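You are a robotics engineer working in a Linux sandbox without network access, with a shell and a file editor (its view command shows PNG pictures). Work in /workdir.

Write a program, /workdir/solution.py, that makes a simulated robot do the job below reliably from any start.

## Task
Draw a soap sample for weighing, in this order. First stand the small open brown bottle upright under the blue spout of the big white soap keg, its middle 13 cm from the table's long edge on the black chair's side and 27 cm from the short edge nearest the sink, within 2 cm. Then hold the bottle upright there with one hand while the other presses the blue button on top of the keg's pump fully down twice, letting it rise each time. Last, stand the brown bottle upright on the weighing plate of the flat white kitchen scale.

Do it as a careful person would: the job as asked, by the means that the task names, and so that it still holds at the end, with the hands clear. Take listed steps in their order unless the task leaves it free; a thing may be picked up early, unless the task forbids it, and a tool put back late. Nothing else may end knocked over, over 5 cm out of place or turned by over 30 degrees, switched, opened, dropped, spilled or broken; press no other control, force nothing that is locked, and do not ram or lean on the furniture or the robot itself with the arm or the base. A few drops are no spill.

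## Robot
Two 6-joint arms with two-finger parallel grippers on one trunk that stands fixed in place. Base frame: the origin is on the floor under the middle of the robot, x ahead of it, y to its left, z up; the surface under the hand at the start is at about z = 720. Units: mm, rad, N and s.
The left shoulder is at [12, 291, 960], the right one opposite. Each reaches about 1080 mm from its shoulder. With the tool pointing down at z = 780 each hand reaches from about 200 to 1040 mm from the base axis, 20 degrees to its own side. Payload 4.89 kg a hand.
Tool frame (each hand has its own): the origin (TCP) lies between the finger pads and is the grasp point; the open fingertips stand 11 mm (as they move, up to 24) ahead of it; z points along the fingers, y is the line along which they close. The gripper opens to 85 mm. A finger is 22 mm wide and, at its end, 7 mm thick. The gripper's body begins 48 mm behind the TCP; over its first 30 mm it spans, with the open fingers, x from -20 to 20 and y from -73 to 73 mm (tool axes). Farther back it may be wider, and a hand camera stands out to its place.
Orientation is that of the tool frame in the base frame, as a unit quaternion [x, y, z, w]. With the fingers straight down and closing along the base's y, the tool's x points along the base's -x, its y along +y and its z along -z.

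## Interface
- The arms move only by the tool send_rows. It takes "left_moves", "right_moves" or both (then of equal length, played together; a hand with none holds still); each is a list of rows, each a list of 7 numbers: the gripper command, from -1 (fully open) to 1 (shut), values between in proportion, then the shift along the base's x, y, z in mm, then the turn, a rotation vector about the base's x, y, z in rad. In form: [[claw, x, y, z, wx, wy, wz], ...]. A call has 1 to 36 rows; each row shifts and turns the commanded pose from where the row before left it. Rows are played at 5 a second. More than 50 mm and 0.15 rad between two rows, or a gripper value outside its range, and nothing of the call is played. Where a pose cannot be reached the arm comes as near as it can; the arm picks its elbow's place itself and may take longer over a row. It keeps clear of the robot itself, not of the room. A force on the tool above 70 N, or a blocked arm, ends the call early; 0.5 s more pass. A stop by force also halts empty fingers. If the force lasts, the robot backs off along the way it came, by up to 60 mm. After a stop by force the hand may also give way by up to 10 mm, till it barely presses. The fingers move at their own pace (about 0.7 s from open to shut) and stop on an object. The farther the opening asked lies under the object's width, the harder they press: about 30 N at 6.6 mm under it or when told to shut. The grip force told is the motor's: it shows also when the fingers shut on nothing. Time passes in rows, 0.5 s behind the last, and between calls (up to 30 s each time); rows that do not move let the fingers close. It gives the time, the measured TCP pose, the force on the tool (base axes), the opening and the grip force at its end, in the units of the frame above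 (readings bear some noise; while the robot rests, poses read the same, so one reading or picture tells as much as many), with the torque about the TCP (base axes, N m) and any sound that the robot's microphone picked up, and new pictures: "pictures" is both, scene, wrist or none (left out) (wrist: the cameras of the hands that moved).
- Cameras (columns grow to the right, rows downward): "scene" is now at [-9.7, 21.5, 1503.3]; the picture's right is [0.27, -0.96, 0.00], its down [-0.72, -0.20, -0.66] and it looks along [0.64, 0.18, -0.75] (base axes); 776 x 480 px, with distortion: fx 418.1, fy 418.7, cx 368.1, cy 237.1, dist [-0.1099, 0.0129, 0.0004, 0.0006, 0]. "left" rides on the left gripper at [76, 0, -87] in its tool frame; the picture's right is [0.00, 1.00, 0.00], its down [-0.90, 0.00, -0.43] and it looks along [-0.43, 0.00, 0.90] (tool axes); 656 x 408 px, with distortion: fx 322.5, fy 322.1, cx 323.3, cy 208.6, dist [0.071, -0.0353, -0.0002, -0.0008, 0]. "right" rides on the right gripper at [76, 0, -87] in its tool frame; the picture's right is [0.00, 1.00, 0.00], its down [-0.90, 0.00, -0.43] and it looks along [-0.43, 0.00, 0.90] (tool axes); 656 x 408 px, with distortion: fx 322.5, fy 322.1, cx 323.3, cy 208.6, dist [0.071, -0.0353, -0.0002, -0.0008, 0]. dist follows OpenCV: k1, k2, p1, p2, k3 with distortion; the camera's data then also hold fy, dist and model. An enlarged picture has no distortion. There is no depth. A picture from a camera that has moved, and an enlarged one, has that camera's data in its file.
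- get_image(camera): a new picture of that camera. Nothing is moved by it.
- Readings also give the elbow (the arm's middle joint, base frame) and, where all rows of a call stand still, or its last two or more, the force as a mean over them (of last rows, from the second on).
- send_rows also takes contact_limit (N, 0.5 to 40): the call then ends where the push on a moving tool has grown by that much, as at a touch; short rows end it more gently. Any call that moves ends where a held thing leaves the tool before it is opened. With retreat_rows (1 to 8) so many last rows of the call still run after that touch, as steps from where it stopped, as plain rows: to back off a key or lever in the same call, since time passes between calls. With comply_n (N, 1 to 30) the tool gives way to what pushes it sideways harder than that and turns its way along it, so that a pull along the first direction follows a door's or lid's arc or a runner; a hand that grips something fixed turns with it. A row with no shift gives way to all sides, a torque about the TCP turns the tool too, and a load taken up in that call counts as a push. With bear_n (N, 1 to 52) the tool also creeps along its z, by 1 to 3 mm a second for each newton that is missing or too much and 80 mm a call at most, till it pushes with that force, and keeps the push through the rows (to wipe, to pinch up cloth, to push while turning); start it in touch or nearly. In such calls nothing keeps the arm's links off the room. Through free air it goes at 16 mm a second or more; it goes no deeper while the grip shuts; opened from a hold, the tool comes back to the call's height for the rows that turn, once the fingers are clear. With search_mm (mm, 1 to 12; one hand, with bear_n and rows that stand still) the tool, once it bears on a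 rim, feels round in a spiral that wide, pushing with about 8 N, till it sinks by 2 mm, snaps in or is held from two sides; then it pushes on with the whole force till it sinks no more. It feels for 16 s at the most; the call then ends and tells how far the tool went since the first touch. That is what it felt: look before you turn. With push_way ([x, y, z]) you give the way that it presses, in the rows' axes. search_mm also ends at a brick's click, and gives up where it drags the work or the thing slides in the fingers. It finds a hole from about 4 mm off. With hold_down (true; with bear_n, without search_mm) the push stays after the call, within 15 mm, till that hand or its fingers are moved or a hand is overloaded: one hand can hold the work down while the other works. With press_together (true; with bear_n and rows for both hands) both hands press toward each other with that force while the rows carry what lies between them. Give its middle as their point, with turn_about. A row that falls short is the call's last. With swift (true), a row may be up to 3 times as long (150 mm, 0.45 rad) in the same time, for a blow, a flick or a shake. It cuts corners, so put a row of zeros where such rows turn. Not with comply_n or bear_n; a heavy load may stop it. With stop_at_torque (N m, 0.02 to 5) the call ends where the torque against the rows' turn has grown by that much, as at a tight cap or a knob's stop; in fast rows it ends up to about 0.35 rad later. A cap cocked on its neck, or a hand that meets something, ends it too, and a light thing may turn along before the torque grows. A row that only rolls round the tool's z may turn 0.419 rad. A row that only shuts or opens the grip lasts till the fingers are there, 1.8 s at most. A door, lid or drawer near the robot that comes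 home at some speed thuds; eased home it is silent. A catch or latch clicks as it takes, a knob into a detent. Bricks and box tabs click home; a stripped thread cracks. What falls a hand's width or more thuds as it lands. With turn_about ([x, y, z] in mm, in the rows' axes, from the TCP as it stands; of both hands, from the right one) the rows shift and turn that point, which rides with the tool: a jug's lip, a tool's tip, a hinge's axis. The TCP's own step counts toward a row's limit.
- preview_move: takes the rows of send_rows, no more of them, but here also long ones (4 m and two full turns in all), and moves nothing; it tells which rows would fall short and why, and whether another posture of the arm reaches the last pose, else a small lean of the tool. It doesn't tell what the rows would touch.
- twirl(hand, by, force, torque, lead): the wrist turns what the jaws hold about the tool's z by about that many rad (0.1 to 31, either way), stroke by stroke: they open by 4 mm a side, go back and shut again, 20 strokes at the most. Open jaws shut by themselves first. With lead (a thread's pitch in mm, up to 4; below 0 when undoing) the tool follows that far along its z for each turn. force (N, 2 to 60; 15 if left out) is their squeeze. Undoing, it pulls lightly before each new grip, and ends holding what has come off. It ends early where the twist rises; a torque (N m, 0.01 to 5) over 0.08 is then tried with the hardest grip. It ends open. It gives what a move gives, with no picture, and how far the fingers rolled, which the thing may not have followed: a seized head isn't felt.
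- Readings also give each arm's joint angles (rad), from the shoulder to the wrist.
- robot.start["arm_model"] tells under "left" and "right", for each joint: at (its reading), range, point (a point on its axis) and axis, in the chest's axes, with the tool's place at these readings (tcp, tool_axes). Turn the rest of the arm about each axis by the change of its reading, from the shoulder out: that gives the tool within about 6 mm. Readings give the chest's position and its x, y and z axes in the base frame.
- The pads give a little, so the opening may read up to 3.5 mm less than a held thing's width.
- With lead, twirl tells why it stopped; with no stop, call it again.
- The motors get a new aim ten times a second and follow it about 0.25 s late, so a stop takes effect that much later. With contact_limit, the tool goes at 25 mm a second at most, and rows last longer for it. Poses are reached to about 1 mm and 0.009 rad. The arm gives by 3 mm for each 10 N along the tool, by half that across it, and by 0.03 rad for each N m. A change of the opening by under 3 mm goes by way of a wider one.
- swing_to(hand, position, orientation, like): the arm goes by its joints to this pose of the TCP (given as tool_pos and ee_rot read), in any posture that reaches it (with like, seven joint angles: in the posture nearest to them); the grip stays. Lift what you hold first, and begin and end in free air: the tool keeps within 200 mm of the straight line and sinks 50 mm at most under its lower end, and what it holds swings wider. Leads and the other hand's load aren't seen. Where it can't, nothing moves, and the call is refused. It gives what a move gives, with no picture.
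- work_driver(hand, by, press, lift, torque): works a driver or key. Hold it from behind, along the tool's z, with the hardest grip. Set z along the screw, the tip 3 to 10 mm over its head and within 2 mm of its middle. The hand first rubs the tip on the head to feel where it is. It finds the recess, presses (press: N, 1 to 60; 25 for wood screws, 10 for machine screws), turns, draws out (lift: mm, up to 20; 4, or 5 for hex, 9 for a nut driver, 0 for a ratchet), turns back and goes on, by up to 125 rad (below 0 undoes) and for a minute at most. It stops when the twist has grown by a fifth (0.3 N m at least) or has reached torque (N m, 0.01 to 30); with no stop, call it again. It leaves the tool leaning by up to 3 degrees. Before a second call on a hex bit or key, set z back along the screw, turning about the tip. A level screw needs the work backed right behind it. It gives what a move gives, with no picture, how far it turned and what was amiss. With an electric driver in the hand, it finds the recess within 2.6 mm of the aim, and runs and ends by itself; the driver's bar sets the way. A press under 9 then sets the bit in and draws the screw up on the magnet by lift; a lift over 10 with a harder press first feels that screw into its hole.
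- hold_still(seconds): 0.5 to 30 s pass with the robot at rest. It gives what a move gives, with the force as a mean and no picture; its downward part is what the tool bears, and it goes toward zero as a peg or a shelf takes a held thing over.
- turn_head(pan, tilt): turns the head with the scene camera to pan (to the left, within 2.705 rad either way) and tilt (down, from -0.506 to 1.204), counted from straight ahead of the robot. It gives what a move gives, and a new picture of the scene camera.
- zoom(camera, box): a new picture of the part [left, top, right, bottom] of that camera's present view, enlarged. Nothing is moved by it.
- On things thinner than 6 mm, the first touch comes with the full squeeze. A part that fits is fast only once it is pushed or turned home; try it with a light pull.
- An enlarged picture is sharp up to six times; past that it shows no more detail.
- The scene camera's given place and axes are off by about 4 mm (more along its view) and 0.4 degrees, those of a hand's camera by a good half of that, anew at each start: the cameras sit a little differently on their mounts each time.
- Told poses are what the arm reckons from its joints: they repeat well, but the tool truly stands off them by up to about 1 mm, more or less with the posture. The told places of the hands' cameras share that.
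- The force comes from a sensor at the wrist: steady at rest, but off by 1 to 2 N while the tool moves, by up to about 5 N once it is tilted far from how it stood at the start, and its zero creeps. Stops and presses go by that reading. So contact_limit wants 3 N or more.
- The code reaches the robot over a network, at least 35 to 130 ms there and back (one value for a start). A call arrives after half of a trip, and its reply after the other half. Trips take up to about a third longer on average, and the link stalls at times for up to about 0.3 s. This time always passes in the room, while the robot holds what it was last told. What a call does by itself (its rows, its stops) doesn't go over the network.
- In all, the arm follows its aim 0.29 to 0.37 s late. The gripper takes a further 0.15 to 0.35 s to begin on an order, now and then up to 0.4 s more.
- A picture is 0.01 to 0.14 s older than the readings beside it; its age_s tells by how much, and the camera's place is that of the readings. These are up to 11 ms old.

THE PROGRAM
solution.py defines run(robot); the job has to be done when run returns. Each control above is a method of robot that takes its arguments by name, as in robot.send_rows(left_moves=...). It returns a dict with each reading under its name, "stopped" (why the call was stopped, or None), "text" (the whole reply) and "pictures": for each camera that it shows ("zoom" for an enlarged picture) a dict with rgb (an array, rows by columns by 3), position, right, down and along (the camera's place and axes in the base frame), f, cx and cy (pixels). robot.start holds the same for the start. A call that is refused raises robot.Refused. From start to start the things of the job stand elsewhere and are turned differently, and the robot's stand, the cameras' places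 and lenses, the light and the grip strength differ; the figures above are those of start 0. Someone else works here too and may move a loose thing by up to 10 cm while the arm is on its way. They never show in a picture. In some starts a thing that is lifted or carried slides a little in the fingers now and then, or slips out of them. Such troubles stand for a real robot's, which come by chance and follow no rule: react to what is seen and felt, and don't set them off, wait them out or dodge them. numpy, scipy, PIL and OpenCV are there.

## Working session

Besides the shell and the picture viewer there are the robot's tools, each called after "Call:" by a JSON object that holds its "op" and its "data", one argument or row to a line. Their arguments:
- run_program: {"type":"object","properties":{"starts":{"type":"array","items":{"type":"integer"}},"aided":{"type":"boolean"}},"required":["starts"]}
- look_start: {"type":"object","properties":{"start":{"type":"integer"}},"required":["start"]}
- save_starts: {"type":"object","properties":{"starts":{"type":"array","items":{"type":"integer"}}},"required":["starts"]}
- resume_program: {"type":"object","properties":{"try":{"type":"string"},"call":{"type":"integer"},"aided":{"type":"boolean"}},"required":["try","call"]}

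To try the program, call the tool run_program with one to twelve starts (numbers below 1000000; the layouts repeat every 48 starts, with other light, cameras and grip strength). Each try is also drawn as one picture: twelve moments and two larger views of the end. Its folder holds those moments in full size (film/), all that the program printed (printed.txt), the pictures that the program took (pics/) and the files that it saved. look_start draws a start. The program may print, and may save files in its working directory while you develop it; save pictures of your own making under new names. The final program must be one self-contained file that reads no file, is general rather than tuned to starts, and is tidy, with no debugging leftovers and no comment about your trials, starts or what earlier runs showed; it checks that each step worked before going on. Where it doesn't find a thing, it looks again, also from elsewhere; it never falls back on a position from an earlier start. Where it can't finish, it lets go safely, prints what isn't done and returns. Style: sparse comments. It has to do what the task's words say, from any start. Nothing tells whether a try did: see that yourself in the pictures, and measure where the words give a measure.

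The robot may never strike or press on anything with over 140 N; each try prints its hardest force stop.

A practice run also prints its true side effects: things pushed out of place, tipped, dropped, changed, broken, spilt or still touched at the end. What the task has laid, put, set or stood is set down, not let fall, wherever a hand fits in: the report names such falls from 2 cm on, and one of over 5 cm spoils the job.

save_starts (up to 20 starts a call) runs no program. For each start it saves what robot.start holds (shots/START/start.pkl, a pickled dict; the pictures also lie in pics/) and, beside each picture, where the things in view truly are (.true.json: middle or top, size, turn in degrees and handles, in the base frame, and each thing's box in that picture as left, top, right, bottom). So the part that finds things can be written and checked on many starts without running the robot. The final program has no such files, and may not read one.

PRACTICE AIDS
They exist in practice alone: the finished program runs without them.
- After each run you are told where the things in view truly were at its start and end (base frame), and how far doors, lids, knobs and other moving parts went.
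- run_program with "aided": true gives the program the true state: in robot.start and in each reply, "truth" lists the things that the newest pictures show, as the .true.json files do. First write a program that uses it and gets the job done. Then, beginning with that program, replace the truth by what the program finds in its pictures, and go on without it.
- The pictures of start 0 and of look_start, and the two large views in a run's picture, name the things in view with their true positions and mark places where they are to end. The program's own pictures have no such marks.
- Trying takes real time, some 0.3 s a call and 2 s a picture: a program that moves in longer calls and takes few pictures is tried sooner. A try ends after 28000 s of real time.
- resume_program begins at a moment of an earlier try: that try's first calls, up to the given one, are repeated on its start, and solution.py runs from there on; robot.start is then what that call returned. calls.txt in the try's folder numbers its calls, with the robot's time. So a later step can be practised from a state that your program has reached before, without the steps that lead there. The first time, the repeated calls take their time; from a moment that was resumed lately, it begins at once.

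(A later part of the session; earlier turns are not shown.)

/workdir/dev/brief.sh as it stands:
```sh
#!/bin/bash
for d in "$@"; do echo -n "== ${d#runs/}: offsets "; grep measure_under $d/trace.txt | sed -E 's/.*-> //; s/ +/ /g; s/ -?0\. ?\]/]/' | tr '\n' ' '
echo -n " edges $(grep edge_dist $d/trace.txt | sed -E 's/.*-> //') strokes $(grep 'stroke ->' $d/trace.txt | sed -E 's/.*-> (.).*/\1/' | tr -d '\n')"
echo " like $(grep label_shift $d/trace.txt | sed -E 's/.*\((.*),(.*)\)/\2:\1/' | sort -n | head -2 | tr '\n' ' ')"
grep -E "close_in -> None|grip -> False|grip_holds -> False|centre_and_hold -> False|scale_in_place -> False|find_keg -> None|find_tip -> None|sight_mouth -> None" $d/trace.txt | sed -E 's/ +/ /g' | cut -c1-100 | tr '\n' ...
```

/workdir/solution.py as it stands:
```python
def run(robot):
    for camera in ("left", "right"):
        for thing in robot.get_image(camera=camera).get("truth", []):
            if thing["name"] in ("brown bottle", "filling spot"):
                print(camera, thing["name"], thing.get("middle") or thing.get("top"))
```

Call:
{"op": "resume_program", "data": {
  "try": "030_start166",
  "call": 198,
  "aided": true
}}

```text
start 166: the program ran to its end; ended at 321 s after 2 calls; force stops 0; side effects: soap keg was pushed out of place; litter brown bottle is still touched; picture: runs/033_start166/film.png
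truly, at the start (base frame, mm): brown bottle middle [508.0, -346.0, 770.0], turned -29.0 degrees; filling spot top [608.0, -622.0, 720.0], turned 135.0 degrees; soap pump middle [502.0, -728.0, 1040.0], slid to -0.0 (shut 0.0, open 40.0); kitchen scale pan top [646.0, -306.0, 738.0], turned -135.0 degrees
truly, at the end (base frame, mm): brown bottle middle [615.0, -627.0, 770.0], turned -164.0 degrees; filling spot top [608.0, -622.0, 720.0], turned 135.0 degrees; soap pump middle [526.0, -505.0, 1040.0], slid to -0.0 (shut 0.0, open 40.0); kitchen scale pan top [646.0, -306.0, 738.0], turned -135.0 degrees; soap keg middle [546.0, -532.0, 855.0], turned 36.0 degrees; nail brush middle [771.0, -544.0, 737.0], turned -140.0 degrees; sponge middle [697.0, -470.0, 736.0]; kitchen scale middle [633.0, -293.0, 729.0], turned -135.0 degrees; measuring jug middle [877.0, -396.0, 792.0], turned -145.0 degrees; bottle cap middle [262.0, -559.0, 817.0], turned 135.0 degrees; kitchen scale tare button middle [533.0, -272.0, 739.0], slid to -0.0 (shut 0.0, open 2.0); brown bottle cap middle [283.0, -354.0, 728.0], turned 135.0 degrees
truly, parts that move: soap pump slides from 0 (shut) to 40 (open) mm: -0 at the start, -0 to 40 on the way, -0 at the end; kitchen scale tare button slides from 0 (shut) to 2 (open) mm: -0 at the start, -0 to -0 on the way, -0 at the end
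left brown bottle None
left filling spot [608.0, -622.0, 720.0]
right brown bottle None
right filling spot [608.0, -622.0, 720.0]
```

```bash
cd /workdir; awk 'length>120{print FILENAME": "FNR": "length}' dev/main.py; python3 -m pyflakes dev/main.py 2>&1 | head; python3 - <<'E'
import ast,re
s=open('dev/main.py').read(); t=ast.parse(s)
names=set()
for n in ast.walk(t):
    if isinstance(n,(ast.FunctionDef,ast.ClassDef)): names.add(n.name)
    if isinstance(n,ast.Name) and isinstance(n.ctx,ast.Store): names.add(n.id)
print([n for n in names if len(re.findall(r'\b'+n+r'\b',s))<2])
E
grep -n "#" dev/main.py; cat dev/main.py dev/trace.py > solution.py
```

```text
python3.13: No module named pyflakes
['run']
11:# Lengths are in mm; heights count from the table top.
24:# Round shapes as convex parts, each a list of (radius, height).
37:# Spheres (x, y, z, radius) in tool axes that cover fingers, body, wrist and camera.
284:        # A camera that looks along the table needs some play in height for its mounting error.
648:    # Looking
795:    # Handling the bottle
852:        # The bottle is never put down astride the scale's rim.
912:    # Handling the keg
922:        # The standing bottle marks the spot that the spout has to stay over.
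954:                # A keg that lags has play in the fingers, which a correction must take up first.
992:        # The arm gives under load, so it is sent deeper than the stroke.
1004:    # The steps
```

Call:
{"op": "run_program", "data": {
  "starts": [1017,1018,1020,1021,1022,1024,1025,1027,1028,1029,1030,1037]
}}

```text
start 1017: the program ran to its end; ended at 207 s after 150 calls; force stops 0; side effects: none; picture: runs/034_start1017/film.png
truly, at the start (base frame, mm): brown bottle middle [822.0, -11.0, 770.0], turned 88.0 degrees; filling spot top [920.0, -60.0, 720.0], turned 180.0 degrees; soap pump middle [920.0, -210.0, 1040.0], slid to -0.0 (shut 0.0, open 40.0); kitchen scale pan top [723.0, 190.0, 738.0], turned -90.0 degrees
truly, at the end (base frame, mm): brown bottle middle [722.0, 191.0, 788.0], turned 103.0 degrees; filling spot top [920.0, -60.0, 720.0], turned 180.0 degrees; soap pump middle [920.0, -210.0, 1040.0], slid to -0.0 (shut 0.0, open 40.0); kitchen scale pan top [723.0, 190.0, 738.0], turned -90.0 degrees; bottle cap middle [705.0, -250.0, 817.0], turned 180.0 degrees; bottle cap middle [630.0, -180.0, 817.0], turned 180.0 degrees; kitchen scale tare button middle [619.0, 135.0, 739.0], slid to -0.0 (shut 0.0, open 2.0); bottle cap middle [630.0, -260.0, 817.0], turned 180.0 degrees; soap keg middle [920.0, -177.0, 855.0], turned 180.0 degrees; kitchen scale middle [705.0, 190.0, 729.0], turned -90.0 degrees; small bottle middle [613.0, 360.0, 772.0], turned 60.0 degrees; small bottle middle [692.0, 363.0, 772.0], turned 100.0 degrees; small soap bottle middle [705.0, -250.0, 772.0], turned 180.0 degrees
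truly, parts that move: soap pump slides from 0 (shut) to 40 (open) mm: -0 at the start, -0 to 40 on the way, -0 at the end; kitchen scale tare button slides from 0 (shut) to 2 (open) mm: -0 at the start, -0 to -0 on the way, -0 at the end
The sample is drawn and stands on the scale.

start 1018: the program ran to its end; ended at 260 s after 188 calls; force stops 0; side effects: none; picture: runs/034_start1018/film.png
truly, at the start (base frame, mm): brown bottle middle [439.0, -90.0, 770.0], turned -103.0 degrees; filling spot top [820.0, 40.0, 720.0], turned -180.0 degrees; soap pump middle [820.0, -110.0, 1040.0], slid to -0.0 (shut 0.0, open 40.0); kitchen scale pan top [623.0, 290.0, 738.0], turned -90.0 degrees
truly, at the end (base frame, mm): brown bottle middle [620.0, 291.0, 788.0], turned -57.0 degrees; filling spot top [820.0, 40.0, 720.0], turned -180.0 degrees; soap pump middle [820.0, -110.0, 1040.0], slid to -0.0 (shut 0.0, open 40.0); kitchen scale pan top [623.0, 290.0, 738.0], turned -90.0 degrees; bottle cap middle [605.0, -150.0, 817.0], turned -180.0 degrees; kitchen scale tare button middle [519.0, 235.0, 739.0], slid to -0.0 (shut 0.0, open 2.0); bottle cap middle [530.0, -80.0, 817.0], turned -180.0 degrees; bottle cap middle [530.0, -160.0, 817.0], turned -180.0 degrees; soap keg middle [820.0, -77.0, 855.0], turned -180.0 degrees; kitchen scale middle [605.0, 290.0, 729.0], turned -90.0 degrees; small bottle middle [512.0, 460.0, 772.0], turned 60.0 degrees; small bottle middle [592.0, 463.0, 772.0], turned 100.0 degrees; small soap bottle middle [605.0, -150.0, 772.0], turned -180.0 degrees
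truly, parts that move: soap pump slides from 0 (shut) to 40 (open) mm: -0 at the start, -0 to 40 on the way, -0 at the end; kitchen scale tare button slides from 0 (shut) to 2 (open) mm: -0 at the start, -0 to -0 on the way, -0 at the end
The sample is drawn and stands on the scale.

start 1020: the program ran to its end; ended at 190 s after 141 calls; force stops 0; side effects: none; picture: runs/034_start1020/film.png
truly, at the start (base frame, mm): brown bottle middle [495.0, -30.0, 770.0], turned -27.0 degrees; filling spot top [820.0, -10.0, 720.0], turned 180.0 degrees; soap pump middle [820.0, -160.0, 1040.0], slid to -0.0 (shut 0.0, open 40.0); kitchen scale pan top [623.0, 240.0, 738.0], turned -90.0 degrees; bottle cap middle [530.0, -130.0, 817.0], turned 180.0 degrees; bottle cap middle [530.0, -210.0, 817.0], turned 180.0 degrees
truly, at the end (base frame, mm): brown bottle middle [619.0, 241.0, 788.0], turned 6.0 degrees; filling spot top [820.0, -10.0, 720.0], turned 180.0 degrees; soap pump middle [820.0, -160.0, 1040.0], slid to -0.0 (shut 0.0, open 40.0); kitchen scale pan top [623.0, 240.0, 738.0], turned -90.0 degrees; bottle cap middle [605.0, -200.0, 817.0], turned 180.0 degrees; bottle cap middle [530.0, -130.0, 817.0], turned 180.0 degrees; kitchen scale tare button middle [519.0, 185.0, 739.0], slid to -0.0 (shut 0.0, open 2.0); bottle cap middle [530.0, -210.0, 817.0], turned 180.0 degrees; soap keg middle [820.0, -127.0, 855.0], turned 180.0 degrees; kitchen scale middle [605.0, 240.0, 729.0], turned -90.0 degrees; small bottle middle [513.0, 410.0, 772.0], turned 60.0 degrees; small bottle middle [592.0, 413.0, 772.0], turned 100.0 degrees; small soap bottle middle [605.0, -200.0, 772.0], turned 180.0 degrees
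truly, parts that move: soap pump slides from 0 (shut) to 40 (open) mm: -0 at the start, -0 to 40 on the way, -0 at the end; kitchen scale tare button slides from 0 (shut) to 2 (open) mm: -0 at the start, -0 to -0 on the way, -0 at the end
The sample is drawn and stands on the scale.

start 1021: the program ran to its end; ended at 191 s after 145 calls; force stops 0; side effects: none; picture: runs/034_start1021/film.png
truly, at the start (base frame, mm): brown bottle middle [554.0, 93.0, 770.0], turned 0.0 degrees; filling spot top [870.0, -10.0, 720.0], turned -180.0 degrees; kitchen scale pan top [673.0, 240.0, 738.0], turned -90.0 degrees
truly, at the end (base frame, mm): brown bottle middle [676.0, 239.0, 788.0], turned 17.0 degrees; filling spot top [870.0, -10.0, 720.0], turned -180.0 degrees; soap pump middle [870.0, -160.0, 1040.0], slid to -0.0 (shut 0.0, open 40.0); kitchen scale pan top [673.0, 240.0, 738.0], turned -90.0 degrees; bottle cap middle [655.0, -200.0, 817.0], turned -180.0 degrees; bottle cap middle [580.0, -130.0, 817.0], turned -180.0 degrees; kitchen scale tare button middle [569.0, 185.0, 739.0], slid to -0.0 (shut 0.0, open 2.0); bottle cap middle [580.0, -210.0, 817.0], turned -180.0 degrees; kitchen scale middle [655.0, 240.0, 729.0], turned -90.0 degrees; soap keg middle [870.0, -127.0, 855.0], turned -180.0 degrees; small bottle middle [562.0, 410.0, 772.0], turned 60.0 degrees; small bottle middle [642.0, 413.0, 772.0], turned 100.0 degrees; small soap bottle middle [655.0, -200.0, 772.0], turned -180.0 degrees
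truly, parts that move: soap pump slides from 0 (shut) to 40 (open) mm: -0 at the start, -0 to 40 on the way, -0 at the end; kitchen scale tare button slides from 0 (shut) to 2 (open) mm: -0 at the start, -0 to -0 on the way, -0 at the end
The sample is drawn and stands on the scale.

start 1022: the program ran to its end; ended at 170 s after 133 calls; force stops 0; side effects: none; picture: runs/034_start1022/film.png
truly, at the start (base frame, mm): brown bottle middle [737.0, -98.0, 770.0], turned -170.0 degrees; filling spot top [870.0, -10.0, 720.0], turned 180.0 degrees; soap pump middle [870.0, -160.0, 1040.0], slid to -0.0 (shut 0.0, open 40.0); kitchen scale pan top [673.0, 240.0, 738.0], turned -90.0 degrees
truly, at the end (base frame, mm): brown bottle middle [670.0, 238.0, 788.0], turned -138.0 degrees; filling spot top [870.0, -10.0, 720.0], turned 180.0 degrees; soap pump middle [870.0, -160.0, 1040.0], slid to -0.0 (shut 0.0, open 40.0); kitchen scale pan top [673.0, 240.0, 738.0], turned -90.0 degrees; bottle cap middle [655.0, -200.0, 817.0], turned 180.0 degrees; bottle cap middle [580.0, -130.0, 817.0], turned 180.0 degrees; kitchen scale tare button middle [569.0, 185.0, 739.0], slid to -0.0 (shut 0.0, open 2.0); bottle cap middle [580.0, -210.0, 817.0], turned 180.0 degrees; soap keg middle [870.0, -127.0, 855.0], turned 180.0 degrees; kitchen scale middle [655.0, 240.0, 729.0], turned -90.0 degrees; small bottle middle [563.0, 410.0, 772.0], turned 60.0 degrees; small bottle middle [642.0, 413.0, 772.0], turned 100.0 degrees; small soap bottle middle [655.0, -200.0, 772.0], turned 180.0 degrees
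truly, parts that move: soap pump slides from 0 (shut) to 40 (open) mm: -0 at the start, -0 to 40 on the way, -0 at the end; kitchen scale tare button slides from 0 (shut) to 2 (open) mm: -0 at the start, -0 to -0 on the way, -0 at the end
The sample is drawn and stands on the scale.

start 1024: the program ran to its end; ended at 246 s after 196 calls; force stops 0; side effects: none; picture: runs/034_start1024/film.png
truly, at the start (base frame, mm): brown bottle middle [480.0, 108.0, 770.0], turned -144.0 degrees; filling spot top [870.0, -10.0, 720.0], turned 180.0 degrees; soap pump middle [870.0, -160.0, 1040.0], slid to -0.0 (shut 0.0, open 40.0); kitchen scale pan top [673.0, 240.0, 738.0], turned -90.0 degrees
truly, at the end (base frame, mm): brown bottle middle [672.0, 240.0, 788.0], turned -114.0 degrees; filling spot top [870.0, -10.0, 720.0], turned 180.0 degrees; soap pump middle [870.0, -160.0, 1040.0], slid to -0.0 (shut 0.0, open 40.0); kitchen scale pan top [673.0, 240.0, 738.0], turned -90.0 degrees; bottle cap middle [655.0, -200.0, 817.0], turned 180.0 degrees; bottle cap middle [580.0, -130.0, 817.0], turned 180.0 degrees; kitchen scale tare button middle [569.0, 185.0, 739.0], slid to -0.0 (shut 0.0, open 2.0); bottle cap middle [580.0, -210.0, 817.0], turned 180.0 degrees; soap keg middle [870.0, -127.0, 855.0], turned 180.0 degrees; kitchen scale middle [655.0, 240.0, 729.0], turned -90.0 degrees; small bottle middle [563.0, 410.0, 772.0], turned 60.0 degrees; small bottle middle [642.0, 413.0, 772.0], turned 100.0 degrees; small soap bottle middle [655.0, -200.0, 772.0], turned 180.0 degrees
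truly, parts that move: soap pump slides from 0 (shut) to 40 (open) mm: -0 at the start, -0 to 40 on the way, -0 at the end; kitchen scale tare button slides from 0 (shut) to 2 (open) mm: -0 at the start, -0 to -0 on the way, -0 at the end
The sample is drawn and stands on the scale.

start 1025: the program ran to its end; ended at 225 s after 179 calls; force stops 0; side effects: none; picture: runs/034_start1025/film.png
truly, at the start (base frame, mm): brown bottle middle [472.0, 80.0, 770.0], turned -39.0 degrees; filling spot top [870.0, -10.0, 720.0], turned 180.0 degrees; soap pump middle [870.0, -160.0, 1040.0], slid to -0.0 (shut 0.0, open 40.0); kitchen scale pan top [673.0, 240.0, 738.0], turned -90.0 degrees; bottle cap middle [580.0, -210.0, 817.0], turned 180.0 degrees; bottle cap middle [580.0, -130.0, 817.0], turned 180.0 degrees
truly, at the end (base frame, mm): brown bottle middle [673.0, 241.0, 788.0], turned -14.0 degrees; filling spot top [870.0, -10.0, 720.0], turned 180.0 degrees; soap pump middle [870.0, -160.0, 1040.0], slid to -0.0 (shut 0.0, open 40.0); kitchen scale pan top [673.0, 240.0, 738.0], turned -90.0 degrees; bottle cap middle [655.0, -200.0, 817.0], turned 180.0 degrees; bottle cap middle [580.0, -130.0, 817.0], turned 180.0 degrees; kitchen scale tare button middle [569.0, 185.0, 739.0], slid to -0.0 (shut 0.0, open 2.0); bottle cap middle [580.0, -210.0, 817.0], turned 180.0 degrees; soap keg middle [870.0, -127.0, 855.0], turned 180.0 degrees; kitchen scale middle [655.0, 240.0, 729.0], turned -90.0 degrees; small bottle middle [563.0, 410.0, 772.0], turned 60.0 degrees; small bottle middle [642.0, 413.0, 772.0], turned 100.0 degrees; small soap bottle middle [655.0, -200.0, 772.0], turned 180.0 degrees
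truly, parts that move: soap pump slides from 0 (shut) to 40 (open) mm: -0 at the start, -0 to 40 on the way, -0 at the end; kitchen scale tare button slides from 0 (shut) to 2 (open) mm: -0 at the start, -0 to -0 on the way, -0 at the end
The sample is drawn and stands on the scale.

start 1027: the program ran to its end; ended at 208 s after 159 calls; force stops 0; side effects: none; picture: runs/034_start1027/film.png
truly, at the start (base frame, mm): brown bottle middle [517.0, 37.0, 770.0], turned -56.0 degrees; filling spot top [920.0, -10.0, 720.0], turned -180.0 degrees; soap pump middle [920.0, -160.0, 1040.0], slid to -0.0 (shut 0.0, open 40.0); kitchen scale pan top [723.0, 240.0, 738.0], turned -90.0 degrees
truly, at the end (base frame, mm): brown bottle middle [723.0, 240.0, 788.0], turned -31.0 degrees; filling spot top [920.0, -10.0, 720.0], turned -180.0 degrees; soap pump middle [920.0, -160.0, 1040.0], slid to -0.0 (shut 0.0, open 40.0); kitchen scale pan top [723.0, 240.0, 738.0], turned -90.0 degrees; bottle cap middle [705.0, -200.0, 817.0], turned -180.0 degrees; kitchen scale tare button middle [619.0, 185.0, 739.0], slid to -0.0 (shut 0.0, open 2.0); bottle cap middle [630.0, -130.0, 817.0], turned -180.0 degrees; bottle cap middle [630.0, -210.0, 817.0], turned -180.0 degrees; soap keg middle [920.0, -127.0, 855.0], turned 180.0 degrees; kitchen scale middle [705.0, 240.0, 729.0], turned -90.0 degrees; small bottle middle [612.0, 410.0, 772.0], turned 60.0 degrees; small bottle middle [692.0, 413.0, 772.0], turned 100.0 degrees; small soap bottle middle [705.0, -200.0, 772.0], turned -180.0 degrees
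truly, parts that move: soap pump slides from 0 (shut) to 40 (open) mm: -0 at the start, -0 to 40 on the way, -0 at the end; kitchen scale tare button slides from 0 (shut) to 2 (open) mm: -0 at the start, -0 to -0 on the way, -0 at the end
The sample is drawn and stands on the scale.

start 1028: the program ran to its end; ended at 202 s after 148 calls; force stops 0; side effects: none; picture: runs/034_start1028/film.png
truly, at the start (base frame, mm): brown bottle middle [533.0, -107.0, 770.0], turned -97.0 degrees; filling spot top [920.0, -10.0, 720.0], turned -180.0 degrees; soap pump middle [920.0, -160.0, 1040.0], slid to -0.0 (shut 0.0, open 40.0); kitchen scale pan top [723.0, 240.0, 738.0], turned -90.0 degrees
truly, at the end (base frame, mm): brown bottle middle [718.0, 247.0, 788.0], turned -67.0 degrees; filling spot top [920.0, -10.0, 720.0], turned -180.0 degrees; soap pump middle [920.0, -160.0, 1040.0], slid to -0.0 (shut 0.0, open 40.0); kitchen scale pan top [723.0, 240.0, 738.0], turned -90.0 degrees; bottle cap middle [705.0, -200.0, 817.0], turned -180.0 degrees; bottle cap middle [630.0, -130.0, 817.0], turned -180.0 degrees; kitchen scale tare button middle [619.0, 185.0, 739.0], slid to -0.0 (shut 0.0, open 2.0); bottle cap middle [630.0, -210.0, 817.0], turned -180.0 degrees; kitchen scale middle [705.0, 240.0, 729.0], turned -90.0 degrees; soap keg middle [920.0, -127.0, 855.0], turned -180.0 degrees; small bottle middle [612.0, 410.0, 772.0], turned 60.0 degrees; small bottle middle [692.0, 413.0, 772.0], turned 100.0 degrees; small soap bottle middle [705.0, -200.0, 772.0], turned -180.0 degrees
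truly, parts that move: soap pump slides from 0 (shut) to 40 (open) mm: -0 at the start, -0 to 40 on the way, -0 at the end; kitchen scale tare button slides from 0 (shut) to 2 (open) mm: -0 at the start, -0 to -0 on the way, -0 at the end
The sample is drawn and stands on the scale.

start 1029: the program ran to its end; ended at 185 s after 138 calls; force stops 0; side effects: none; picture: runs/034_start1029/film.png
truly, at the start (base frame, mm): brown bottle middle [659.0, 69.0, 770.0], turned 71.0 degrees; filling spot top [820.0, -10.0, 720.0], turned -180.0 degrees; soap pump middle [820.0, -160.0, 1040.0], slid to -0.0 (shut 0.0, open 40.0); kitchen scale pan top [623.0, 240.0, 738.0], turned -90.0 degrees
truly, at the end (base frame, mm): brown bottle middle [626.0, 238.0, 788.0], turned 92.0 degrees; filling spot top [820.0, -10.0, 720.0], turned -180.0 degrees; soap pump middle [820.0, -160.0, 1040.0], slid to -0.0 (shut 0.0, open 40.0); kitchen scale pan top [623.0, 240.0, 738.0], turned -90.0 degrees; bottle cap middle [605.0, -200.0, 817.0], turned -180.0 degrees; kitchen scale tare button middle [519.0, 185.0, 739.0], slid to -0.0 (shut 0.0, open 2.0); bottle cap middle [530.0, -130.0, 817.0], turned -180.0 degrees; bottle cap middle [530.0, -210.0, 817.0], turned -180.0 degrees; soap keg middle [820.0, -127.0, 855.0], turned -180.0 degrees; kitchen scale middle [605.0, 240.0, 729.0], turned -90.0 degrees; small bottle middle [512.0, 410.0, 772.0], turned 60.0 degrees; small bottle middle [592.0, 413.0, 772.0], turned 100.0 degrees; small soap bottle middle [605.0, -200.0, 772.0], turned -180.0 degrees
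truly, parts that move: soap pump slides from 0 (shut) to 40 (open) mm: -0 at the start, -0 to 40 on the way, -0 at the end; kitchen scale tare button slides from 0 (shut) to 2 (open) mm: -0 at the start, -0 to -0 on the way, -0 at the end
The sample is drawn and stands on the scale.

start 1030: the program ran to its end; ended at 465 s after 269 calls; force stops 0; side effects: none; picture: runs/034_start1030/film.png
truly, at the start (base frame, mm): brown bottle middle [508.0, -346.0, 770.0], turned -29.0 degrees; filling spot top [608.0, -622.0, 720.0], turned 135.0 degrees; soap pump middle [502.0, -728.0, 1040.0], slid to -0.0 (shut 0.0, open 40.0); kitchen scale pan top [646.0, -306.0, 738.0], turned -135.0 degrees
truly, at the end (base frame, mm): brown bottle middle [645.0, -302.0, 788.0], turned -114.0 degrees; filling spot top [608.0, -622.0, 720.0], turned 135.0 degrees; soap pump middle [512.0, -739.0, 1040.0], slid to -0.0 (shut 0.0, open 40.0); kitchen scale pan top [646.0, -306.0, 738.0], turned -135.0 degrees; kitchen scale tare button middle [533.0, -272.0, 739.0], slid to -0.0 (shut 0.0, open 2.0); kitchen scale middle [633.0, -293.0, 729.0], turned -135.0 degrees; small bottle middle [688.0, -107.0, 772.0], turned 15.0 degrees; small bottle middle [746.0, -162.0, 772.0], turned 55.0 degrees
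truly, parts that move: soap pump slides from 0 (shut) to 40 (open) mm: -0 at the start, -0 to 40 on the way, -0 at the end; kitchen scale tare button slides from 0 (shut) to 2 (open) mm: -0 at the start, -0 to -0 on the way, -0 at the end
The sample is drawn and stands on the scale.

start 1037: the program ran to its end; ended at 353 s after 226 calls; force stops 0; side effects: none; picture: runs/034_start1037/film.png
truly, at the start (base frame, mm): brown bottle middle [502.0, 450.0, 770.0], turned -14.0 degrees; filling spot top [657.0, 644.0, 720.0], turned -135.0 degrees; soap pump middle [764.0, 538.0, 1040.0], slid to -0.0 (shut 0.0, open 40.0); kitchen scale pan top [341.0, 681.0, 738.0], turned -45.0 degrees
truly, at the end (base frame, mm): brown bottle middle [345.0, 679.0, 788.0], turned 18.0 degrees; filling spot top [657.0, 644.0, 720.0], turned -135.0 degrees; soap pump middle [763.0, 536.0, 1040.0], slid to -0.0 (shut 0.0, open 40.0); kitchen scale tare button middle [307.0, 569.0, 739.0], slid to -0.0 (shut 0.0, open 2.0); kitchen scale middle [329.0, 668.0, 729.0], turned -45.0 degrees; small bottle middle [143.0, 723.0, 772.0], turned 105.0 degrees; small bottle middle [197.0, 781.0, 772.0], turned 145.0 degrees
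truly, parts that move: soap pump slides from 0 (shut) to 40 (open) mm: -0 at the start, -0 to 40 on the way, -0 at the end; kitchen scale tare button slides from 0 (shut) to 2 (open) mm: -0 at the start, -0 to -0 on the way, -0 at the end
The sample is drawn and stands on the scale.
```

```bash
cd /workdir; dev/brief.sh runs/034_start* | sed -E 's/[0-9.]+ (sight_mouth|find_keg) -> None;//g; s/ like.*//' | grep -v '^ *$' | cut -c1-200; cp dev/main.py solution.py; cp dev/main.py dev/main_v4.py; wc -l solution.py; grep -n "open(\|trace\|truth" solution.py
```

```text
== 034_start1017: offsets [-4.9 -0.3] [-0.1 0.1]  edges [130. 270.] strokes TT
     142.1 grip_holds -> False;
== 034_start1018: offsets [ 4.7 -3.] [ 0.4 -0.3]  edges [118. 270.] strokes TT
     160.2 grip_holds -> False;187.1 grip_holds -> False;196.7 close_in -> None;
== 034_start1020: offsets [-2.6 2.8] [ 0.7 -0.]  edges [124. 270.] strokes TT
== 034_start1021: offsets [-4.4 0.4] [-0.3 0.1]  edges [134. 270.] strokes TT
== 034_start1022: offsets [-1.4 -0.7] [-0.3 0.1]  edges [122. 272.] strokes TT
== 034_start1024: offsets [-0.8 0.4]  edges [130. 266.] strokes TT
     41.6 grip_holds -> False;70.0 grip_holds -> False;78.4 close_in -> None;192.7 grip_holds -> False;
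== 034_start1025: offsets [-7.4 5.5] [ 0.9 -0.1]  edges [132. 266.] strokes TT
     50.6 grip_holds -> False;
== 034_start1027: offsets [ 5.7 -4.9] [-0.2 -0.4]  edges [126. 268.] strokes TT
== 034_start1028: offsets [-6.7 6.2] [-0.2 -0.1]  edges [126. 266.] strokes TT
== 034_start1029: offsets [-1.8 1.3] [-0.2 -0.]  edges [134. 270.] strokes TT
== 034_start1030: offsets [ 0.9 2.6] [ 0.4 -1.8] [ 0.4 -1.7] [ 0.4 0.5]  edges [126. 268.] strokes TT
     210.5 find_tip -> None;219.8 find_tip -> None;248.1 find_tip -> None;
== 034_start1037: offsets [ 2. -6.3] [-1.6 -2.8] [-1.6 -3.1] [-1.6 0.8]  edges [130. 268.] strokes TT
1104 solution.py
```

Call:
{"op": "run_program", "data": {
  "starts": [38,39,40,41,42,43,44,45,46,47]
}}

```text
start 38: the program ran to its end; ended at 217 s after 157 calls; force stops 0; side effects: filled bottle tipped; filled bottle was pushed out of place; picture: runs/035_start38/film.png
truly, at the start (base frame, mm): brown bottle middle [714.0, -189.0, 770.0], turned -9.0 degrees; filling spot top [870.0, -10.0, 720.0], turned -180.0 degrees; soap pump middle [870.0, -160.0, 1040.0], slid to -0.0 (shut 0.0, open 40.0); kitchen scale pan top [673.0, 240.0, 738.0], turned -90.0 degrees
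truly, at the end (base frame, mm): brown bottle middle [672.0, 239.0, 788.0], turned 48.0 degrees; filling spot top [870.0, -10.0, 720.0], turned -180.0 degrees; soap pump middle [870.0, -160.0, 1040.0], slid to -0.0 (shut 0.0, open 40.0); kitchen scale pan top [673.0, 240.0, 738.0], turned -90.0 degrees; bottle cap middle [580.0, -130.0, 817.0], turned -180.0 degrees; kitchen scale tare button middle [569.0, 185.0, 739.0], slid to -0.0 (shut 0.0, open 2.0); bottle cap middle [580.0, -210.0, 817.0], turned -180.0 degrees; soap keg middle [870.0, -127.0, 855.0], turned -180.0 degrees; kitchen scale middle [655.0, 240.0, 729.0], turned -90.0 degrees; small bottle middle [562.0, 410.0, 772.0], turned 60.0 degrees; small bottle middle [642.0, 413.0, 772.0], turned 100.0 degrees
truly, parts that move: soap pump slides from 0 (shut) to 40 (open) mm: -0 at the start, -0 to 40 on the way, -0 at the end; kitchen scale tare button slides from 0 (shut) to 2 (open) mm: -0 at the start, -0 to -0 on the way, -0 at the end
The sample is drawn and stands on the scale.

start 39: the program ran to its end; ended at 116 s after 72 calls; force stops 0; side effects: soap keg was pushed out of place; soap keg was dropped, not set down; picture: runs/035_start39/film.png
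truly, at the start (base frame, mm): brown bottle middle [680.0, -532.0, 770.0], turned -88.0 degrees; filling spot top [608.0, -552.0, 720.0], turned 135.0 degrees; soap pump middle [502.0, -658.0, 1040.0], slid to -0.0 (shut 0.0, open 40.0); kitchen scale pan top [646.0, -235.0, 738.0], turned -135.0 degrees; soap keg middle [526.0, -634.0, 855.0], turned 135.0 degrees; bottle cap middle [322.0, -534.0, 817.0], turned 135.0 degrees
truly, at the end (base frame, mm): brown bottle middle [607.0, -550.0, 770.0], turned -122.0 degrees; filling spot top [608.0, -552.0, 720.0], turned 135.0 degrees; soap pump middle [392.0, -579.0, 1040.0], slid to -0.0 (shut 0.0, open 40.0); kitchen scale pan top [646.0, -235.0, 738.0], turned -135.0 degrees; soap keg middle [422.0, -564.0, 855.0], turned 117.0 degrees; bottle cap middle [287.0, -525.0, 817.0], turned 114.0 degrees; bottle cap middle [318.0, -431.0, 817.0], turned 135.0 degrees; bottle cap middle [262.0, -488.0, 817.0], turned 135.0 degrees
truly, parts that move: soap pump slides from 0 (shut) to 40 (open) mm: -0 at the start, -0 to -0 on the way, -0 at the end; kitchen scale tare button slides from 0 (shut) to 2 (open) mm: -0 at the start, -0 to -0 on the way, -0 at the end
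Not done: stand the bottle under the spout; press the pump twice; stand the bottle on the scale (a pose is out of reach).
Not done either: clearing up (a pose is out of reach).

start 40: the program ran to its end; ended at 192 s after 153 calls; force stops 0; side effects: none; picture: runs/035_start40/film.png
truly, at the start (base frame, mm): brown bottle middle [638.0, -112.0, 770.0], turned -170.0 degrees; filling spot top [870.0, -60.0, 720.0], turned 180.0 degrees; soap pump middle [870.0, -210.0, 1040.0], slid to -0.0 (shut 0.0, open 40.0); kitchen scale pan top [673.0, 190.0, 738.0], turned -90.0 degrees
truly, at the end (base frame, mm): brown bottle middle [672.0, 187.0, 788.0], turned -129.0 degrees; filling spot top [870.0, -60.0, 720.0], turned 180.0 degrees; soap pump middle [870.0, -210.0, 1040.0], slid to -0.0 (shut 0.0, open 40.0); kitchen scale pan top [673.0, 190.0, 738.0], turned -90.0 degrees; bottle cap middle [655.0, -250.0, 817.0], turned 180.0 degrees; bottle cap middle [580.0, -180.0, 817.0], turned 180.0 degrees; kitchen scale tare button middle [569.0, 135.0, 739.0], slid to -0.0 (shut 0.0, open 2.0); bottle cap middle [580.0, -260.0, 817.0], turned 180.0 degrees; soap keg middle [870.0, -177.0, 855.0], turned 180.0 degrees; kitchen scale middle [655.0, 190.0, 729.0], turned -90.0 degrees; small bottle middle [563.0, 360.0, 772.0], turned 60.0 degrees; small bottle middle [642.0, 363.0, 772.0], turned 100.0 degrees; small soap bottle middle [655.0, -250.0, 772.0], turned 180.0 degrees
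truly, parts that move: soap pump slides from 0 (shut) to 40 (open) mm: -0 at the start, -0 to 40 on the way, -0 at the end; kitchen scale tare button slides from 0 (shut) to 2 (open) mm: -0 at the start, -0 to -0 on the way, -0 at the end
The sample is drawn and stands on the scale.

start 41: the program ran to its end; ended at 206 s after 157 calls; force stops 0; side effects: none; picture: runs/035_start41/film.png
truly, at the start (base frame, mm): brown bottle middle [640.0, -51.0, 770.0], turned -7.0 degrees; filling spot top [920.0, -10.0, 720.0], turned 180.0 degrees; soap pump middle [920.0, -160.0, 1040.0], slid to -0.0 (shut 0.0, open 40.0); kitchen scale pan top [723.0, 240.0, 738.0], turned -90.0 degrees
truly, at the end (base frame, mm): brown bottle middle [724.0, 240.0, 788.0], turned 22.0 degrees; filling spot top [920.0, -10.0, 720.0], turned 180.0 degrees; soap pump middle [920.0, -160.0, 1040.0], slid to -0.0 (shut 0.0, open 40.0); kitchen scale pan top [723.0, 240.0, 738.0], turned -90.0 degrees; bottle cap middle [705.0, -200.0, 817.0], turned 180.0 degrees; bottle cap middle [630.0, -130.0, 817.0], turned 180.0 degrees; kitchen scale tare button middle [619.0, 185.0, 739.0], slid to -0.0 (shut 0.0, open 2.0); bottle cap middle [630.0, -210.0, 817.0], turned 180.0 degrees; soap keg middle [920.0, -127.0, 855.0], turned 180.0 degrees; kitchen scale middle [705.0, 240.0, 729.0], turned -90.0 degrees; small bottle middle [613.0, 410.0, 772.0], turned 60.0 degrees; small bottle middle [692.0, 413.0, 772.0], turned 100.0 degrees; small soap bottle middle [705.0, -200.0, 772.0], turned 180.0 degrees
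truly, parts that move: soap pump slides from 0 (shut) to 40 (open) mm: -0 at the start, -0 to 40 on the way, -0 at the end; kitchen scale tare button slides from 0 (shut) to 2 (open) mm: -0 at the start, -0 to -0 on the way, -0 at the end
The sample is drawn and stands on the scale.

start 42: the program ran to its end; ended at 158 s after 119 calls; force stops 0; side effects: none; picture: runs/035_start42/film.png
truly, at the start (base frame, mm): brown bottle middle [802.0, 92.0, 770.0], turned -106.0 degrees; filling spot top [920.0, 40.0, 720.0], turned 180.0 degrees; soap pump middle [920.0, -110.0, 1040.0], slid to -0.0 (shut 0.0, open 40.0); kitchen scale pan top [723.0, 290.0, 738.0], turned -90.0 degrees
truly, at the end (base frame, mm): brown bottle middle [725.0, 293.0, 788.0], turned -85.0 degrees; filling spot top [920.0, 40.0, 720.0], turned 180.0 degrees; soap pump middle [920.0, -110.0, 1040.0], slid to -0.0 (shut 0.0, open 40.0); kitchen scale pan top [723.0, 290.0, 738.0], turned -90.0 degrees; bottle cap middle [705.0, -150.0, 817.0], turned 180.0 degrees; bottle cap middle [630.0, -80.0, 817.0], turned 180.0 degrees; kitchen scale tare button middle [619.0, 235.0, 739.0], slid to -0.0 (shut 0.0, open 2.0); bottle cap middle [630.0, -160.0, 817.0], turned 180.0 degrees; kitchen scale middle [705.0, 290.0, 729.0], turned -90.0 degrees; soap keg middle [920.0, -77.0, 855.0], turned 180.0 degrees; small bottle middle [613.0, 460.0, 772.0], turned 60.0 degrees; small bottle middle [692.0, 463.0, 772.0], turned 100.0 degrees; small soap bottle middle [705.0, -150.0, 772.0], turned 180.0 degrees; small soap bottle middle [630.0, -80.0, 772.0], turned 180.0 degrees
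truly, parts that move: soap pump slides from 0 (shut) to 40 (open) mm: -0 at the start, -0 to 40 on the way, -0 at the end; kitchen scale tare button slides from 0 (shut) to 2 (open) mm: -0 at the start, -0 to -0 on the way, -0 at the end
The sample is drawn and stands on the scale.

start 43: the program ran to its end; ended at 207 s after 158 calls; force stops 0; side effects: none; picture: runs/035_start43/film.png
truly, at the start (base frame, mm): brown bottle middle [649.0, 36.0, 770.0], turned 29.0 degrees; filling spot top [820.0, -60.0, 720.0], turned 180.0 degrees; soap pump middle [820.0, -210.0, 1040.0], slid to -0.0 (shut 0.0, open 40.0); kitchen scale pan top [623.0, 190.0, 738.0], turned -90.0 degrees
truly, at the end (base frame, mm): brown bottle middle [620.0, 187.0, 788.0], turned 37.0 degrees; filling spot top [820.0, -60.0, 720.0], turned 180.0 degrees; soap pump middle [820.0, -210.0, 1040.0], slid to -0.0 (shut 0.0, open 40.0); kitchen scale pan top [623.0, 190.0, 738.0], turned -90.0 degrees; bottle cap middle [605.0, -250.0, 817.0], turned 180.0 degrees; bottle cap middle [530.0, -180.0, 817.0], turned 180.0 degrees; kitchen scale tare button middle [519.0, 135.0, 739.0], slid to -0.0 (shut 0.0, open 2.0); bottle cap middle [530.0, -260.0, 817.0], turned 180.0 degrees; soap keg middle [820.0, -177.0, 855.0], turned 180.0 degrees; kitchen scale middle [605.0, 190.0, 729.0], turned -90.0 degrees; small bottle middle [513.0, 360.0, 772.0], turned 60.0 degrees; small bottle middle [592.0, 363.0, 772.0], turned 100.0 degrees; small soap bottle middle [605.0, -250.0, 772.0], turned 180.0 degrees
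truly, parts that move: soap pump slides from 0 (shut) to 40 (open) mm: -0 at the start, -0 to 40 on the way, -0 at the end; kitchen scale tare button slides from 0 (shut) to 2 (open) mm: -0 at the start, -0 to -0 on the way, -0 at the end
The sample is drawn and stands on the scale.

start 44: the program ran to its end; ended at 172 s after 133 calls; force stops 0; side effects: none; picture: runs/035_start44/film.png
truly, at the start (base frame, mm): brown bottle middle [532.0, 19.0, 770.0], turned -14.0 degrees; filling spot top [870.0, -60.0, 720.0], turned -180.0 degrees; soap pump middle [870.0, -210.0, 1040.0], slid to -0.0 (shut 0.0, open 40.0); kitchen scale pan top [673.0, 190.0, 738.0], turned -90.0 degrees
truly, at the end (base frame, mm): brown bottle middle [675.0, 183.0, 788.0], turned 6.0 degrees; filling spot top [870.0, -60.0, 720.0], turned -180.0 degrees; soap pump middle [870.0, -210.0, 1040.0], slid to -0.0 (shut 0.0, open 40.0); kitchen scale pan top [673.0, 190.0, 738.0], turned -90.0 degrees; bottle cap middle [655.0, -250.0, 817.0], turned -180.0 degrees; bottle cap middle [580.0, -180.0, 817.0], turned -180.0 degrees; kitchen scale tare button middle [569.0, 135.0, 739.0], slid to -0.0 (shut 0.0, open 2.0); bottle cap middle [580.0, -260.0, 817.0], turned -180.0 degrees; soap keg middle [870.0, -177.0, 855.0], turned 180.0 degrees; kitchen scale middle [655.0, 190.0, 729.0], turned -90.0 degrees; small bottle middle [562.0, 360.0, 772.0], turned 60.0 degrees; small bottle middle [642.0, 363.0, 772.0], turned 100.0 degrees; small soap bottle middle [655.0, -250.0, 772.0], turned -180.0 degrees
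truly, parts that move: soap pump slides from 0 (shut) to 40 (open) mm: -0 at the start, -0 to 40 on the way, -0 at the end; kitchen scale tare button slides from 0 (shut) to 2 (open) mm: -0 at the start, -0 to -0 on the way, -0 at the end
The sample is drawn and stands on the scale.

start 45: the program ran to its end; ended at 209 s after 150 calls; force stops 0; side effects: none; picture: runs/035_start45/film.png
truly, at the start (base frame, mm): brown bottle middle [748.0, 69.0, 770.0], turned 108.0 degrees; filling spot top [820.0, -10.0, 720.0], turned -180.0 degrees; soap pump middle [820.0, -160.0, 1040.0], slid to -0.0 (shut 0.0, open 40.0); kitchen scale pan top [623.0, 240.0, 738.0], turned -90.0 degrees
truly, at the end (base frame, mm): brown bottle middle [622.0, 244.0, 788.0], turned 156.0 degrees; filling spot top [820.0, -10.0, 720.0], turned -180.0 degrees; soap pump middle [820.0, -160.0, 1040.0], slid to -0.0 (shut 0.0, open 40.0); kitchen scale pan top [623.0, 240.0, 738.0], turned -90.0 degrees; bottle cap middle [605.0, -200.0, 817.0], turned -180.0 degrees; kitchen scale tare button middle [519.0, 185.0, 739.0], slid to -0.0 (shut 0.0, open 2.0); bottle cap middle [530.0, -130.0, 817.0], turned -180.0 degrees; bottle cap middle [530.0, -210.0, 817.0], turned -180.0 degrees; soap keg middle [820.0, -127.0, 855.0], turned -180.0 degrees; kitchen scale middle [605.0, 240.0, 729.0], turned -90.0 degrees; small bottle middle [512.0, 410.0, 772.0], turned 60.0 degrees; small bottle middle [592.0, 413.0, 772.0], turned 100.0 degrees; small soap bottle middle [605.0, -200.0, 772.0], turned -180.0 degrees
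truly, parts that move: soap pump slides from 0 (shut) to 40 (open) mm: -0 at the start, -0 to 40 on the way, -0 at the end; kitchen scale tare button slides from 0 (shut) to 2 (open) mm: -0 at the start, -0 to -0 on the way, -0 at the end
The sample is drawn and stands on the scale.

start 46: the program ran to its end; ended at 170 s after 130 calls; force stops 0; side effects: none; picture: runs/035_start46/film.png
truly, at the start (base frame, mm): brown bottle middle [516.0, -162.0, 770.0], turned 17.0 degrees; filling spot top [870.0, -10.0, 720.0], turned 180.0 degrees; soap pump middle [870.0, -160.0, 1040.0], slid to -0.0 (shut 0.0, open 40.0); kitchen scale pan top [673.0, 240.0, 738.0], turned -90.0 degrees
truly, at the end (base frame, mm): brown bottle middle [675.0, 241.0, 788.0], turned -1.0 degrees; filling spot top [870.0, -10.0, 720.0], turned 180.0 degrees; soap pump middle [870.0, -160.0, 1040.0], slid to -0.0 (shut 0.0, open 40.0); kitchen scale pan top [673.0, 240.0, 738.0], turned -90.0 degrees; bottle cap middle [655.0, -200.0, 817.0], turned 180.0 degrees; bottle cap middle [580.0, -130.0, 817.0], turned 180.0 degrees; kitchen scale tare button middle [569.0, 185.0, 739.0], slid to -0.0 (shut 0.0, open 2.0); bottle cap middle [580.0, -210.0, 817.0], turned 180.0 degrees; soap keg middle [870.0, -127.0, 855.0], turned 180.0 degrees; kitchen scale middle [655.0, 240.0, 729.0], turned -90.0 degrees; small bottle middle [563.0, 410.0, 772.0], turned 60.0 degrees; small bottle middle [642.0, 413.0, 772.0], turned 100.0 degrees; small soap bottle middle [655.0, -200.0, 772.0], turned 180.0 degrees
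truly, parts that move: soap pump slides from 0 (shut) to 40 (open) mm: -0 at the start, -0 to 40 on the way, -0 at the end; kitchen scale tare button slides from 0 (shut) to 2 (open) mm: -0 at the start, -0 to -0 on the way, -0 at the end
The sample is drawn and stands on the scale.

start 47: the program ran to its end; ended at 191 s after 147 calls; force stops 0; side effects: none; picture: runs/035_start47/film.png
truly, at the start (base frame, mm): brown bottle middle [556.0, 74.0, 770.0], turned -41.0 degrees; filling spot top [870.0, -10.0, 720.0], turned 180.0 degrees; soap pump middle [870.0, -160.0, 1040.0], slid to -0.0 (shut 0.0, open 40.0); kitchen scale pan top [673.0, 240.0, 738.0], turned -90.0 degrees; bottle cap middle [580.0, -130.0, 817.0], turned 180.0 degrees; bottle cap middle [580.0, -210.0, 817.0], turned 180.0 degrees; bottle cap middle [655.0, -200.0, 817.0], turned 180.0 degrees
truly, at the end (base frame, mm): brown bottle middle [676.0, 237.0, 788.0], turned -21.0 degrees; filling spot top [870.0, -10.0, 720.0], turned 180.0 degrees; soap pump middle [870.0, -160.0, 1040.0], slid to -0.0 (shut 0.0, open 40.0); kitchen scale pan top [673.0, 240.0, 738.0], turned -90.0 degrees; bottle cap middle [655.0, -200.0, 817.0], turned 180.0 degrees; bottle cap middle [580.0, -130.0, 817.0], turned 180.0 degrees; kitchen scale tare button middle [569.0, 185.0, 739.0], slid to -0.0 (shut 0.0, open 2.0); bottle cap middle [580.0, -210.0, 817.0], turned 180.0 degrees; soap keg middle [870.0, -127.0, 855.0], turned 180.0 degrees; kitchen scale middle [655.0, 240.0, 729.0], turned -90.0 degrees; small bottle middle [563.0, 410.0, 772.0], turned 60.0 degrees; small bottle middle [642.0, 413.0, 772.0], turned 100.0 degrees; small soap bottle middle [655.0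, -200.0, 772.0], turned 180.0 degrees
truly, parts that move: soap pump slides from 0 (shut) to 40 (open) mm: -0 at the start, -0 to 40 on the way, -0 at the end; kitchen scale tare button slides from 0 (shut) to 2 (open) mm: -0 at the start, -0 to -0 on the way, -0 at the end
The sample is drawn and stands on the scale.
```

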